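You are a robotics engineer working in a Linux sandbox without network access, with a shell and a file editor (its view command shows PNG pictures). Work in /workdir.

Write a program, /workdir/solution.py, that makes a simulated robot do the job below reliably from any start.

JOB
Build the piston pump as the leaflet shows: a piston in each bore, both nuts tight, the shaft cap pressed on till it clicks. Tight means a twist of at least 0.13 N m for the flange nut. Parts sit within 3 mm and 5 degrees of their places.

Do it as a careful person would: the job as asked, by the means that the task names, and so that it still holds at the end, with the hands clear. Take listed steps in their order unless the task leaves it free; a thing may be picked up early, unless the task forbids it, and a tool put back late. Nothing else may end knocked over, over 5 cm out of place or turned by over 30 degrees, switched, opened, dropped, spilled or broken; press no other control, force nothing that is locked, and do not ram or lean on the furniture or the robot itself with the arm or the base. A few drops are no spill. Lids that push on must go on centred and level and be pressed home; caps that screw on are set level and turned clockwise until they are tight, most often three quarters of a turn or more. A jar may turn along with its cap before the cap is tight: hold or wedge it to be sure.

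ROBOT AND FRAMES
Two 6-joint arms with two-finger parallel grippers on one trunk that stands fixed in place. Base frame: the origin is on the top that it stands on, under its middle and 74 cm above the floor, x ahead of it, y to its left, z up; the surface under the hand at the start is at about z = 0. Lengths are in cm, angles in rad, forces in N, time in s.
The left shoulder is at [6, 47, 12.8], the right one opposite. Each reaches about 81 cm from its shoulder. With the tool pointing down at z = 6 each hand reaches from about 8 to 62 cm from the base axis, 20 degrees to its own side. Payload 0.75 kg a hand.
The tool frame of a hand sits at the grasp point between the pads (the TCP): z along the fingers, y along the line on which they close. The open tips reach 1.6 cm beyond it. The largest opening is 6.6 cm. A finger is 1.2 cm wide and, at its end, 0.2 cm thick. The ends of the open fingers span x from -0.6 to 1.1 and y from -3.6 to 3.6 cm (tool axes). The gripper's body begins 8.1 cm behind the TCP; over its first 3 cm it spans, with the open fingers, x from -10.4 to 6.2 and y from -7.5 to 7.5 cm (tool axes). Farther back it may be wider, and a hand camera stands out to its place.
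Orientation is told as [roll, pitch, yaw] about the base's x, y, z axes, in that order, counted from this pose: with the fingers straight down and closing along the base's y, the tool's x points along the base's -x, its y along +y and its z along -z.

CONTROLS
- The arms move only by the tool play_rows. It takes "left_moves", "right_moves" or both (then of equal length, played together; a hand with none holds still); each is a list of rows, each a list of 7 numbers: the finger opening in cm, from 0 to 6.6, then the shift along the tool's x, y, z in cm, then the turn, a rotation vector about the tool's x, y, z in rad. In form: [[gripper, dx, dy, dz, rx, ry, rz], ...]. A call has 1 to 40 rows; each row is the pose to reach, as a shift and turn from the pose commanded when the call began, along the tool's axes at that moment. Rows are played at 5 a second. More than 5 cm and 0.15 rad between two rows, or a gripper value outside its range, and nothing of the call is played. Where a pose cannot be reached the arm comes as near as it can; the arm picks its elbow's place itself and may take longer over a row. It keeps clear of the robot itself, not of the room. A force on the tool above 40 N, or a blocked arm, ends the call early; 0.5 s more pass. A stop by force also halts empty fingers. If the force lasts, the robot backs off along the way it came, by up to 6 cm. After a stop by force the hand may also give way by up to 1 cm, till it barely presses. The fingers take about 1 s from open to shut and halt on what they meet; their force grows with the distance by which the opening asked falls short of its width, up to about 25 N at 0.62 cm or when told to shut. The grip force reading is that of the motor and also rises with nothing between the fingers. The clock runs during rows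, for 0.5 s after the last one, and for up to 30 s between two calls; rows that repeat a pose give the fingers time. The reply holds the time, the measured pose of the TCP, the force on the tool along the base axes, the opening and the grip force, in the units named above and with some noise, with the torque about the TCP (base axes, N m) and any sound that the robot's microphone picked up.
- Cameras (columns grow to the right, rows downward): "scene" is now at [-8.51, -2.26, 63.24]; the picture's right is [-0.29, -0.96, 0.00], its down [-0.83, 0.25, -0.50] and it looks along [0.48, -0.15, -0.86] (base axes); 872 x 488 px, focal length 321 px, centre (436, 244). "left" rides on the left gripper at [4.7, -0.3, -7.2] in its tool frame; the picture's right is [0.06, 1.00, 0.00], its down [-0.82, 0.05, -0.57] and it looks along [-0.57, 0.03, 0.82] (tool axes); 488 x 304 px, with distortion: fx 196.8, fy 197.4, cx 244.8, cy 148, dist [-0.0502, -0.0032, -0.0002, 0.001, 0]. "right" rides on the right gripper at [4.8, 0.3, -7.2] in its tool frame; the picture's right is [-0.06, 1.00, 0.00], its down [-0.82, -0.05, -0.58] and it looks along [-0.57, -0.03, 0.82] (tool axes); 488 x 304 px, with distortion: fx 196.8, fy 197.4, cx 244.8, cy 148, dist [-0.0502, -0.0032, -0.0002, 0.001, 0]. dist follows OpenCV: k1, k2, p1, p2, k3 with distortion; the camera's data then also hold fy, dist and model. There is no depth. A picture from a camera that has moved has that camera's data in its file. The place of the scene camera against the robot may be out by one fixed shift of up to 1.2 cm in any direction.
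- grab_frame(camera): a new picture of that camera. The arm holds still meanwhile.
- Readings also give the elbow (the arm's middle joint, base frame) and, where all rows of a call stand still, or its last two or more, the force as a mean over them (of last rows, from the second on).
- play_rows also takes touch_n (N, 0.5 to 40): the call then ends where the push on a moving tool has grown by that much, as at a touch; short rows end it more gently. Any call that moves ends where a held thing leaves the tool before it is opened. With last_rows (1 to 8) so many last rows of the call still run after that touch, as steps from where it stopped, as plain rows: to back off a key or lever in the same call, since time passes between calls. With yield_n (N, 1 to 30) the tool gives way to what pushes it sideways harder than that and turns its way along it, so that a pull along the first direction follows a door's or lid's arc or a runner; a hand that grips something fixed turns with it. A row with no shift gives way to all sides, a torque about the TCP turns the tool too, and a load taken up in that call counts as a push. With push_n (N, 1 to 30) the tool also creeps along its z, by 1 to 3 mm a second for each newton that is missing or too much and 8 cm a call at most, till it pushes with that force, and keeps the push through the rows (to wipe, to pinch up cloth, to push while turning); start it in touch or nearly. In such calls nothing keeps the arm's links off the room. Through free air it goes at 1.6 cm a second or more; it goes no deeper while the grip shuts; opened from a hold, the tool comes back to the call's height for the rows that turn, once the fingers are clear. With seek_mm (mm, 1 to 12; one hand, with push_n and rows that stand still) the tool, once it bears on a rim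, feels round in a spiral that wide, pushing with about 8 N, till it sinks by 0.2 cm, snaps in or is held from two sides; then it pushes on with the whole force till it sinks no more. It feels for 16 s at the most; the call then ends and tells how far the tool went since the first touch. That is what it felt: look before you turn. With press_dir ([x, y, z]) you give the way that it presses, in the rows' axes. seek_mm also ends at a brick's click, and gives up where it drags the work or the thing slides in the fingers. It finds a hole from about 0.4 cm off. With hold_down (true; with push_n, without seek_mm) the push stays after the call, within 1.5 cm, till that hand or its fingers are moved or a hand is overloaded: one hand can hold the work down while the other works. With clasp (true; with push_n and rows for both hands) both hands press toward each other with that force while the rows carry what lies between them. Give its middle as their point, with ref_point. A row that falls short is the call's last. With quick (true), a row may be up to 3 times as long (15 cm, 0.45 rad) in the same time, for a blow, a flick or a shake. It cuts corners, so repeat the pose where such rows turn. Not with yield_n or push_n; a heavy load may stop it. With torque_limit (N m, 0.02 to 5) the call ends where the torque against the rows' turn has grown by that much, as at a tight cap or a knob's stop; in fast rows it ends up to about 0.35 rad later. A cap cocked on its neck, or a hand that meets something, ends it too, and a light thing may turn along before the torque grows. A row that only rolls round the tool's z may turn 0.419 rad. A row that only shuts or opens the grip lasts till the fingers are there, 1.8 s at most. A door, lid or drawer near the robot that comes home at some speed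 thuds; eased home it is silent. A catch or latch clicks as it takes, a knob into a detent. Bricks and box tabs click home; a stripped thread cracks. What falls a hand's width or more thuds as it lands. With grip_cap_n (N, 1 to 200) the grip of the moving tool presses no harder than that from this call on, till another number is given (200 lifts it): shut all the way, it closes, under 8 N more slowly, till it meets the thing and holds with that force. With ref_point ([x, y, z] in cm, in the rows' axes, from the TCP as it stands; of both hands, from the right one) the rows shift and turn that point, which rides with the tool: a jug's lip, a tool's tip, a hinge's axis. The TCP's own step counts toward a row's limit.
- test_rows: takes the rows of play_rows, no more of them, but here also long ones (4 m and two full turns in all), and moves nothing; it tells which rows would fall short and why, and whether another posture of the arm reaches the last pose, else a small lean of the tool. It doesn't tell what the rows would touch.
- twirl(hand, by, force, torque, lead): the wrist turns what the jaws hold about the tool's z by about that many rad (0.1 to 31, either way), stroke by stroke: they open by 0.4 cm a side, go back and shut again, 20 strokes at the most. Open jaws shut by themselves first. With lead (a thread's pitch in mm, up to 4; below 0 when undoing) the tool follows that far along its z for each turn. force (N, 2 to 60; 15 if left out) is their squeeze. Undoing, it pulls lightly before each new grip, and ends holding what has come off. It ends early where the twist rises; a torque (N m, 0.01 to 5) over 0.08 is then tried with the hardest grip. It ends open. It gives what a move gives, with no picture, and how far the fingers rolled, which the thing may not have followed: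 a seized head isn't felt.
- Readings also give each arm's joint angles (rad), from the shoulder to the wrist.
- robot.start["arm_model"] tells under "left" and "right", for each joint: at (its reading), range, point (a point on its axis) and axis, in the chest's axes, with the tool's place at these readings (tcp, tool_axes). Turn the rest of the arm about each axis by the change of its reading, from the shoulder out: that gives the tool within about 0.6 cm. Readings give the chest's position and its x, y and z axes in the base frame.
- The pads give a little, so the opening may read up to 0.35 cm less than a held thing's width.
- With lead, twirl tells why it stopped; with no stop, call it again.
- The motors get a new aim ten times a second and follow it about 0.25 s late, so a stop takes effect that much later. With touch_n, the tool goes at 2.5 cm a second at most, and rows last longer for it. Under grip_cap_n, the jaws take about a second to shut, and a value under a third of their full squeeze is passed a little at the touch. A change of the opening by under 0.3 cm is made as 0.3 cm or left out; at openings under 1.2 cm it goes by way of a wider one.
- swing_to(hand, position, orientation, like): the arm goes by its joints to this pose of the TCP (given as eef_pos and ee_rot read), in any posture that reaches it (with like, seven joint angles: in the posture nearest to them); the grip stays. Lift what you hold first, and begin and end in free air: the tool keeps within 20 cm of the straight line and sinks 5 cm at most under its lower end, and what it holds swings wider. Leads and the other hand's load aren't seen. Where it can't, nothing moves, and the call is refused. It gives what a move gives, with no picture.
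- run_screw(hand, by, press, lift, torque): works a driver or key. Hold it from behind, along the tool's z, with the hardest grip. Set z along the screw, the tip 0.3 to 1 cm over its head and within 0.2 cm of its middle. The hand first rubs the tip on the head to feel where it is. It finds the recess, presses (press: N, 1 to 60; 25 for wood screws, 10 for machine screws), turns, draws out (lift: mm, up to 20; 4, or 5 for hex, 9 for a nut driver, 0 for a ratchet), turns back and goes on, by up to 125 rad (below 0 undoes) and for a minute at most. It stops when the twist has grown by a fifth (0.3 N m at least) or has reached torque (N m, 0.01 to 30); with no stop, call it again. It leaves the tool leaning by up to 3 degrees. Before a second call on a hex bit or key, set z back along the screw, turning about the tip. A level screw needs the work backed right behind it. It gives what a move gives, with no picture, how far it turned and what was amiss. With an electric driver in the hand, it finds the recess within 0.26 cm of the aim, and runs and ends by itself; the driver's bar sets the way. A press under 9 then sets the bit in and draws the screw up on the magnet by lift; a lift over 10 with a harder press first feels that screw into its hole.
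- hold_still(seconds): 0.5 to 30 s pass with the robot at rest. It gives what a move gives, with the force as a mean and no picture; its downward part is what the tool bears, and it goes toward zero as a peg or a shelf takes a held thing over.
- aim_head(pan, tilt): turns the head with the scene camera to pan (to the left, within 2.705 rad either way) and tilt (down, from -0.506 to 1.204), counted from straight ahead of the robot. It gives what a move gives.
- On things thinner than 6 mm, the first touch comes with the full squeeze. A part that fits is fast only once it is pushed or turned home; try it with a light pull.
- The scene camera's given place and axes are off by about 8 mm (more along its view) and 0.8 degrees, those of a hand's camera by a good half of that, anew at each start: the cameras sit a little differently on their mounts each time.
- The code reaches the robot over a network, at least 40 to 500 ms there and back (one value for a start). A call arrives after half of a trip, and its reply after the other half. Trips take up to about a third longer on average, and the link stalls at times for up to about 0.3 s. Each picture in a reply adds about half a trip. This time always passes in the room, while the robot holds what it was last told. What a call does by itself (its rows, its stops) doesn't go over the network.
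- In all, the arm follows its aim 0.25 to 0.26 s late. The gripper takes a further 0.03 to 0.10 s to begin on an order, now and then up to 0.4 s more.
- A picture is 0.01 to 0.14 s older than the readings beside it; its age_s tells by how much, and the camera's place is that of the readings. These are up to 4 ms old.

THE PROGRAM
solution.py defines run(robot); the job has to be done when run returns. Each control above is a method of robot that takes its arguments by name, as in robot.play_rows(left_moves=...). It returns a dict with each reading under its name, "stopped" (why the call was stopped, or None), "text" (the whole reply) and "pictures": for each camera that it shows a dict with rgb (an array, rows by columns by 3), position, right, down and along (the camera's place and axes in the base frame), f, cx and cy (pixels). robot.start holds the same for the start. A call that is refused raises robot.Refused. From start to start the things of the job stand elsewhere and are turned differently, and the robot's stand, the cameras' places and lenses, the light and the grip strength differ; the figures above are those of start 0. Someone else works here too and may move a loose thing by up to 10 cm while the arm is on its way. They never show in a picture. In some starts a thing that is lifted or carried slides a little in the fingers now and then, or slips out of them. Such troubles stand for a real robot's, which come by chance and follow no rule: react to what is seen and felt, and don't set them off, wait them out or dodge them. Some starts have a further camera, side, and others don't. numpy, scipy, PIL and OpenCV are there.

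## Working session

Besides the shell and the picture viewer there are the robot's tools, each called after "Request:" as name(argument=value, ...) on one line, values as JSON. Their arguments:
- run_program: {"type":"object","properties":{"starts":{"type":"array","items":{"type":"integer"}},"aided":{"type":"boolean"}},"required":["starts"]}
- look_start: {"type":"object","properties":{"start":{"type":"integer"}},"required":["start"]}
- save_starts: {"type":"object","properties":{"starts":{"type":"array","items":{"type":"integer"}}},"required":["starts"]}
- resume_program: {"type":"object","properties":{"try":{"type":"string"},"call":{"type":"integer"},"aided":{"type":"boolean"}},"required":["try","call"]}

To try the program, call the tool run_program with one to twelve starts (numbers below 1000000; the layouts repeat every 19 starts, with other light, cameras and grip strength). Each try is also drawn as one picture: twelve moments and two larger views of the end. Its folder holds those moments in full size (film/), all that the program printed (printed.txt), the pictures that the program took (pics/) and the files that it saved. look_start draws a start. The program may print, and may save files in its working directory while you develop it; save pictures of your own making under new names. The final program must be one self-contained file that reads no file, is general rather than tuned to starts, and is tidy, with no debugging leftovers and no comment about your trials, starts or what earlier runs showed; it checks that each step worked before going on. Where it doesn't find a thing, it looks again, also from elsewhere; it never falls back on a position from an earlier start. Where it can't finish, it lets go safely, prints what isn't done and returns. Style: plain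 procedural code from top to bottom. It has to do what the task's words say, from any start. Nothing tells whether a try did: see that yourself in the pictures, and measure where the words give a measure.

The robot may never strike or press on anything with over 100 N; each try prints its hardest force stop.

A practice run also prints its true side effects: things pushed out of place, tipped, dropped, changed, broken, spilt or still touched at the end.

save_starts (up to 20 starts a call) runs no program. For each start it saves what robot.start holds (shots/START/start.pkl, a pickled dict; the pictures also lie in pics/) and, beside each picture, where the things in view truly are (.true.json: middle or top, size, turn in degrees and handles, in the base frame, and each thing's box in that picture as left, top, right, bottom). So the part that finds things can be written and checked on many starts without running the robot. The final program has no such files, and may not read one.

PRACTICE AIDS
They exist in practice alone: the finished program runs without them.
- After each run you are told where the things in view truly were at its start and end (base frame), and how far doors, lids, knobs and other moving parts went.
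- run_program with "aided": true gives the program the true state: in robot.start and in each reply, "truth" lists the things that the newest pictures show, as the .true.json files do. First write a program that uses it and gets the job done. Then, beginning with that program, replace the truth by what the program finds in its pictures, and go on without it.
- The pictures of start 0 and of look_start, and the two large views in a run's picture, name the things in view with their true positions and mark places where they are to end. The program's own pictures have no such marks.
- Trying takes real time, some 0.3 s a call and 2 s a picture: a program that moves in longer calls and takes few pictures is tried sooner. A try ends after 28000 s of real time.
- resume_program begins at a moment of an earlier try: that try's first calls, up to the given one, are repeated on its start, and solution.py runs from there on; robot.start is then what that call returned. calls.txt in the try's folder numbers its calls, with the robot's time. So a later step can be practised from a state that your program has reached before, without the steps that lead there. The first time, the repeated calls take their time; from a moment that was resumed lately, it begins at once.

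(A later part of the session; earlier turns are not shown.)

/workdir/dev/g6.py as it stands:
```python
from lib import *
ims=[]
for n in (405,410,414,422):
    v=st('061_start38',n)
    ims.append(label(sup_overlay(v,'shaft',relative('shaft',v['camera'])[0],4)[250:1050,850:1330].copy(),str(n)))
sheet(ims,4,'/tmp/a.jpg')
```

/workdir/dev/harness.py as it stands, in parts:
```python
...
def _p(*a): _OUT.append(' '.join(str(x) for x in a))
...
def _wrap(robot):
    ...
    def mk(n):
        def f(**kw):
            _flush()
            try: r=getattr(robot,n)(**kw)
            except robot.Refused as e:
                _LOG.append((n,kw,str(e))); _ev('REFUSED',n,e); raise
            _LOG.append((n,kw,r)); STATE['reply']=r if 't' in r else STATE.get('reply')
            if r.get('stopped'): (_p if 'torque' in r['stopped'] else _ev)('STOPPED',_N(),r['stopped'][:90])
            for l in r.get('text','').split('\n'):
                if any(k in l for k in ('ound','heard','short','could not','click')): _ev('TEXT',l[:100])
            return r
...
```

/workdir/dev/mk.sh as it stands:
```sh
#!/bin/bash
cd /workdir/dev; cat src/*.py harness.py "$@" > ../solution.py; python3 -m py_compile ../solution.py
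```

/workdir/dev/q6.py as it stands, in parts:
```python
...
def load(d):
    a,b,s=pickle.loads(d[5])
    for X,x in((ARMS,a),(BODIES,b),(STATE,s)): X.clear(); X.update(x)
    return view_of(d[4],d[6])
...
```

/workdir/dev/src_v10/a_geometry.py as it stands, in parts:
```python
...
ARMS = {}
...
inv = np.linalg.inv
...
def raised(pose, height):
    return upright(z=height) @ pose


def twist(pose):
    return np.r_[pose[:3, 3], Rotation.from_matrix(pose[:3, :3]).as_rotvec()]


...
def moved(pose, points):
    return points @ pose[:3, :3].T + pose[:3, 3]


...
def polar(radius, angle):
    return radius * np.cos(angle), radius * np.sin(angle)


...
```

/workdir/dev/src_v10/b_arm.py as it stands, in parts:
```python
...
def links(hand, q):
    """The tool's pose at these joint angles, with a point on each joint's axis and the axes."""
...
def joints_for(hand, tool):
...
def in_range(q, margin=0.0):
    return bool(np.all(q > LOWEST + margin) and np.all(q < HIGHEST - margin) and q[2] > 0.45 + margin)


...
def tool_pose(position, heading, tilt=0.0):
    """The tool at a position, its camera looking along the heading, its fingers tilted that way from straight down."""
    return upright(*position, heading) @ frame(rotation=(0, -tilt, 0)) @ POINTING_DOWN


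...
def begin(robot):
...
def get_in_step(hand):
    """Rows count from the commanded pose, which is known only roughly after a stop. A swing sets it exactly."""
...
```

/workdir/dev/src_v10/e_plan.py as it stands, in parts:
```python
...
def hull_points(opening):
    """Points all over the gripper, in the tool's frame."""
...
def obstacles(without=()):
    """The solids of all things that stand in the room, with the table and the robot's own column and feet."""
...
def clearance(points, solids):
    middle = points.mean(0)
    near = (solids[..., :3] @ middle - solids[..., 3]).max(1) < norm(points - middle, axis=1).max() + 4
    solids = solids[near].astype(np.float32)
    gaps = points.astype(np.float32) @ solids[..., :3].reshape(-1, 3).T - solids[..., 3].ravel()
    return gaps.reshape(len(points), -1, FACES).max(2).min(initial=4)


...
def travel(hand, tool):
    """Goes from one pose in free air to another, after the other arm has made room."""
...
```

View /tmp/a.jpg

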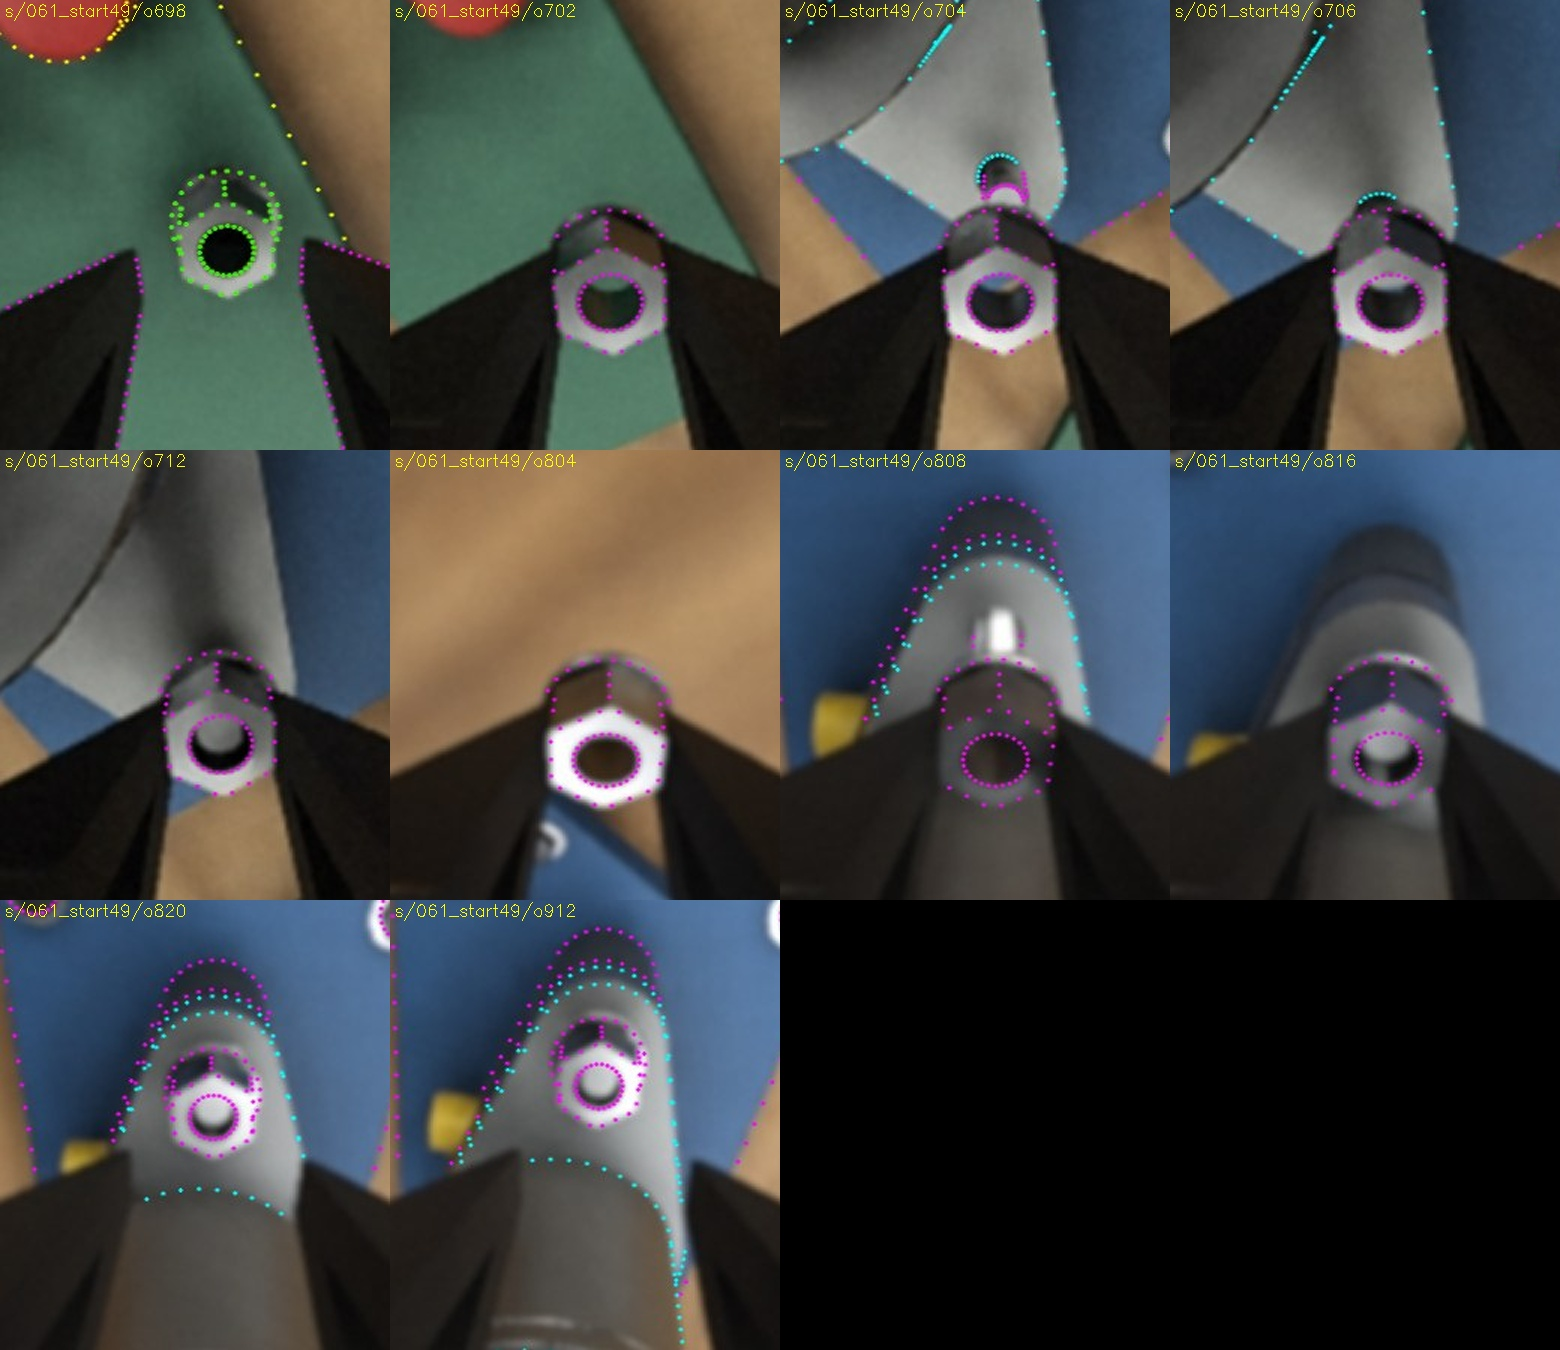

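```bash
cd /workdir/dev; python3 - <<'P'
import pickle,numpy as np
np.set_printoptions(precision=2,suppress=True,linewidth=200)
L=pickle.load(open('/workdir/runs/061_start49/log.pkl','rb'))
for i in (858,859,860):
    m,kw,r=L[i]; R=np.array(kw['left_moves']); print(i,R[:,0],R[:,6],r['t'],r['left_width'])
print([ (i,np.array(L[i][2]['left_eef_pos'])) for i in range(826,905,13)])
P
grep -n "2.6\] \*" src_v*/h_special.py | cut -c1-170; grep -h -A12 "^def rows_through" src_v5/b_arm.py | head -14; for r in 41 45 40 42 47 48 50 51 38; do awk '/^PUT nut/{if(k)printf "%d ",k;k=0} /^    S /{k++} /TIGHT/{printf "%s ",$2} END{print k}' ../runs/061_start$r/trace.txt; done
```

```text
858 [0. 0. 0. 0. 0.] [0.21 0.42 0.63 0.84 1.05] 1902.7 1.64
859 [2.6 2.6 2.6 2.6 2.6 2.6 2.6] [ 0.    0.   -0.35 -0.7  -1.05 -1.05 -1.05] 1905.4 2.65
860 [0. 0. 0. 0. 0.] [0.21 0.42 0.63 0.84 1.05] 1907.4 1.64
[(826, array([28.83,  1.89,  7.98])), (839, array([29.27,  1.89,  7.93])), (852, array([28.78,  1.84,  7.79])), (865, array([29.27,  2.1 ,  7.73])), (878, array([28.81,  1.9 ,  7.77])), (891, array([29.24,  2.16,  7.72])), (904, array([28.85,  1.96,  7.8 ]))]
src_v10/h_special.py:117:        send(hand, [end, start + STROKE * ROLL, start, start, start], [2.6] * 6)
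src_v5/h_special.py:128:        send(hand, [end, start + STROKE * ROLL, start, start, start], [2.6] * 6)
src_v6/h_special.py:126:        send(hand, [end, start + STROKE * ROLL, start, start, start], [2.6] * 6)
src_v8/h_special.py:126:        send(hand, [end, start + STROKE * ROLL, start, start, start], [2.6] * 6)
src_v9/h_special.py:115:        send(hand, [end, start + STROKE * ROLL, start, start, start], [2.6] * 6)
def rows_through(hand, commands, openings):
    """Pairs of opening and joint command, with steps that are too long for a row split up."""
    steps, last = [], ARMS[hand]['command']
    for opening, q in zip(openings, commands):
        change = twist(inv(links(hand, last)[0]) @ links(hand, q)[0])
        longest_turn = 0.4 if np.array_equal(q[:5], last[:5]) else 0.135
        count = 1 + int(max(norm(change[:3]) / 4.5, norm(change[3:]) / longest_turn))
        steps += [(opening, between) for between in np.linspace(last, q, count + 1)[1:]]
        last = q
    return steps


def send(hand, commands, openings=(), **options):
True 42 True 42
False False True 50 True 42
True 42 True 43
False True 43 False True 44
True 42 False True 44
False True 44 False False True 55
True 42 False True 45
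True 42 False True 44
False True 45 False False True 58
```

```bash
cd /workdir/dev; cat /tmp/redo.log | cut -c1-60; ls ../runs/061_start*/states.pkl; for r in 38 41 44 45 40 42 47 48 49 50 51 52; do awk -v r=$r 'BEGIN{printf "%s: ",r} /^PUT/{name=$2;k=0;on=1} /pushed/{if(on){k++; if($4>0.25)f=f" "$4}} /rests|MISHAP/{if(on&&f!="")printf "%s(%s) ",name,f; f="";on=0} /hold False/{h[name]++} END{for(n in h)printf "[nohold %s %d] ",n,h[n]; print ""}' ../runs/061_start$r/trace.txt; done; python3 g6.py
```

```text
Stopped, because nut 2 does not get tight. Not done: nuts, c
061_start49 [1172] 1173 190
../runs/061_start49/states.pkl
38: piston( 0.65) shaft( 3.14) shaft( 1.04) shaft( 3.80) [nohold shaft 4] [nohold piston 2] 
41: 
44: piston( 2.10 2.27) [nohold piston 1] [nohold collar 1] 
45: piston( 2.27 2.35) shaft( 3.75) nut( 1.11 1.15 1.15 1.13) 
40: piston( 1.36) [nohold piston 2] 
42: shaft( 3.75) 
47: piston( 2.00) piston( 2.11 2.34) nut( 0.28) 
48: thrust( 0.40 0.40 0.38) 
49: nut( 0.53 0.43 0.51 1.02 0.92 1.01) [nohold piston 1] 
50: piston( 2.43 0.76 2.21 2.44 2.77) thrust( 0.37 0.37 0.30 0.32) [nohold piston 4] 
51: piston( 2.13 2.35) nut( 0.36) 
52: thrust( 5.84) Traceback (most recent call last):
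  File "/workdir/dev/g6.py", line 4, in <module>
    v=st('061_start38',n)
  File "/workdir/dev/lib.py", line 19, in st
    hand,chain,blob,pic=states(run)[n]; a,b,s=pickle.loads(blob)
                        ~~~~~~^^^^^
  File "/workdir/dev/lib.py", line 16, in states
    if run not in _S: _S.clear(); _S[run]=pickle.load(open('/workdir/runs/%s/states.pkl'%run,'rb'))
                                                      ~~~~^^^^^^^^^^^^^^^^^^^^^^^^^^^^^^^^^^^^^^^^
FileNotFoundError: [Errno 2] No such file or directory: '/workdir/runs/061_start38/states.pkl'
```

View /tmp/a.jpg

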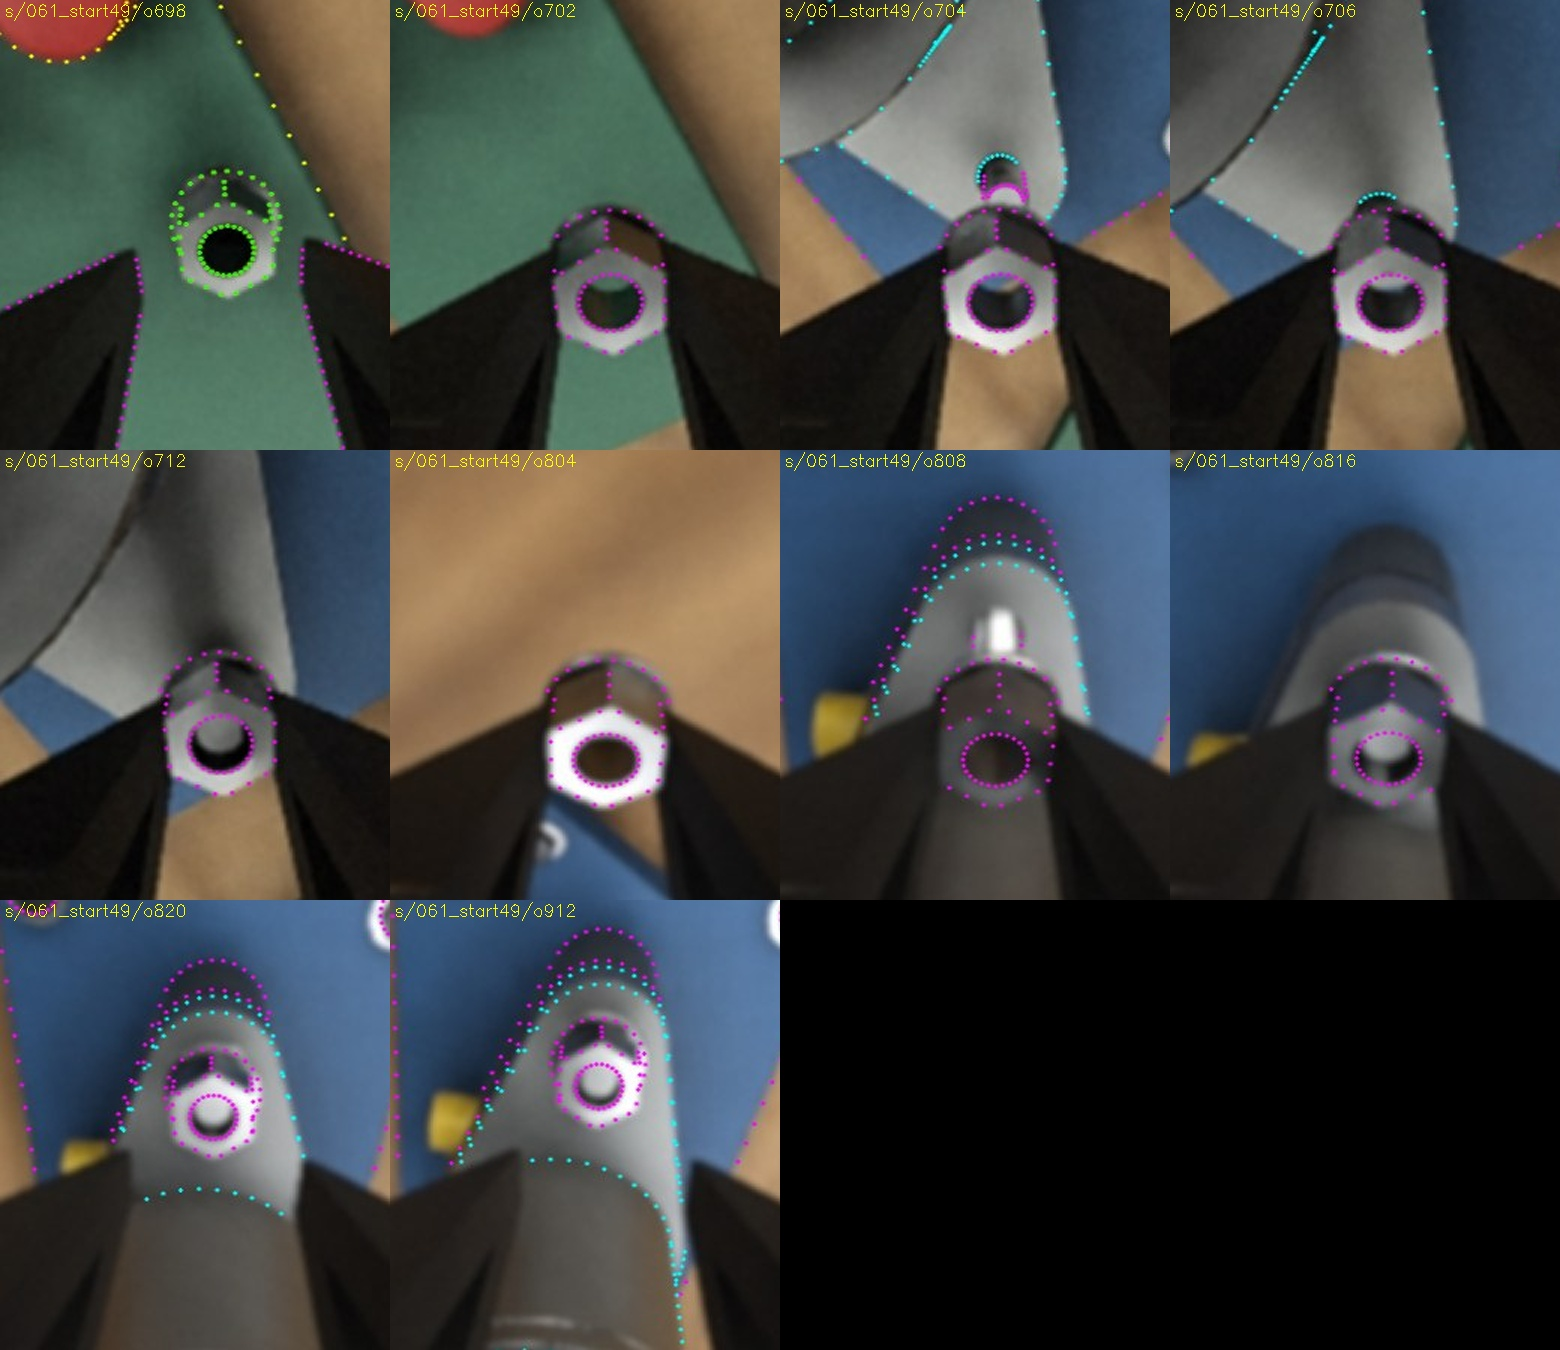

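```bash
cd /workdir/dev; cat > p22.py <<'P'
def main(robot):
    begin(robot); hand='right'; out=[]
    travel(hand, tool_pose(ARMS[hand]['shoulder']*(1,1,0)+(16,14,18),0.7))
    get_in_step(hand)
    back=inv(links(hand,ARMS[hand]['command'])[0]); sh=ARMS[hand]['shoulder']*(1,1,0)
    first=True
    for bearing in (0.7,1.3):
      for tilt in (0,0.3,0.6) if bearing<1 else (0,):
        for spin in np.arange(-2.7,2.8,0.45):
            res=[]
            for r in (11,13,15,17,19,22):
                tool=tool_pose(sh+(*polar(r,bearing),3.0),bearing+spin,tilt)
                q=joints_for(hand,tool)
                if not in_range(q,0.03): res.append('-'); continue
                mid=links(hand,(q+ARMS[hand]['command'])/2)[0]
                rep=robot.test_rows(right_moves=[[2.8,*twist(back@p).tolist()] for p in (mid,raised(tool,6),tool)])
                t=rep['text']
                if first: _p(t); first=False
                body='body' in t
                gap=clearance(moved(tool,hull_points(2.8)),obstacles()[1:])
                res.append(('B' if body else 'x' if 'short' in t and 'row 3' in t else 'o')+'%.1f'%gap)
                out.append((bearing,tilt,spin,r,t))
            _p(bearing,tilt,'%.2f'%spin,' '.join(res))
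    _pk.dump(out,open('keep.pkl','wb'))
P
sed -i "s/if any(k in l for k in ('ound','heard','short','could not','click')): _ev/if n!='test_rows' and any(k in l for k in ('ound','heard','short','could not','click')): _ev/" harness.py; ./mk.sh p22.py
```

```text
(no output)
```

Request:
run_program(starts=[1], aided=true)

```text
start 1: the program ran to its end; ended at 29 s after 284 calls; force stops 0; side effects: none; picture: runs/062_start1/film.png
truly, at the start (base frame, cm): valve plate middle [44.5, 35.6, 2.7], turned -88.0 degrees; cylinder barrel middle [15.8, -10.8, 2.5], turned -86.0 degrees; guide collar middle [26.6, -25.2, 1.9], turned -125.0 degrees; retainer plate middle [44.8, 27.1, 2.6], turned -88.0 degrees; drive shaft middle [20.3, -34.3, 6.6], turned -125.0 degrees; thrust plate middle [45.1, 18.6, 2.7], turned -88.0 degrees; shaft bearing middle [23.3, -29.6, 1.8], turned -125.0 degrees; pump housing middle [46.8, -22.3, 4.9], turned -81.0 degrees; plate holder middle [44.8, 27.1, 1.4], turned -88.0 degrees; shaft holder middle [21.6, -28.5, 2.0], turned -125.0 degrees; piston holder middle [10.9, 21.6, 1.5], turned -78.0 degrees; leaflet middle [63.9, 14.2, 13.3], turned -90.0 degrees
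truly, at the end (base frame, cm): valve plate middle [44.5, 35.6, 2.7], turned -88.0 degrees; cylinder barrel middle [15.8, -10.8, 2.5], turned -86.0 degrees; guide collar middle [26.6, -25.2, 1.9], turned -125.0 degrees; retainer plate middle [44.8, 27.1, 2.6], turned -88.0 degrees; drive shaft middle [20.3, -34.3, 6.6], turned -125.0 degrees; thrust plate middle [45.1, 18.6, 2.7], turned -88.0 degrees; shaft bearing middle [23.3, -29.6, 1.8], turned -125.0 degrees; pump housing middle [46.8, -22.3, 4.9], turned -81.0 degrees; flange nut middle [22.6, -22.5, 1.9], turned -125.0 degrees; flange nut middle [19.8, -26.6, 1.9], turned -125.0 degrees; shaft cap middle [16.7, -30.6, 2.2], turned -125.0 degrees; shaft holder middle [21.6, -28.5, 2.0], turned -125.0 degrees; plate holder middle [44.8, 27.1, 1.4], turned -88.0 degrees; piston holder middle [10.9, 21.6, 1.5], turned -78.0 degrees; leaflet middle [63.9, 14.2, 13.3], turned -90.0 degrees
284 END OK
```

```bash
cd /workdir/dev; wc -l src/*.py; cat /tmp/redo.log | tail -20; ls /workdir | tail -30; cat /workdir/*062*/trace.txt 2>/dev/null | head -100; ls -d /workdir/*/ | head
```

```text
  232 src/a_geometry.py
  309 src/b_arm.py
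  246 src/c_vision.py
  229 src/d_find.py
  286 src/e_plan.py
  302 src/f_search.py
  323 src/g_work.py
  162 src/h_special.py
   53 src/i_main.py
 2142 total
Stopped, because nut 2 does not get tight. Not done: nuts, cap
061_start49 [1172] 1173 190
__pycache__
dev
pics
runs
shots
solution.py
start0
/workdir/__pycache__/
/workdir/dev/
/workdir/pics/
/workdir/runs/
/workdir/shots/
/workdir/start0/
```

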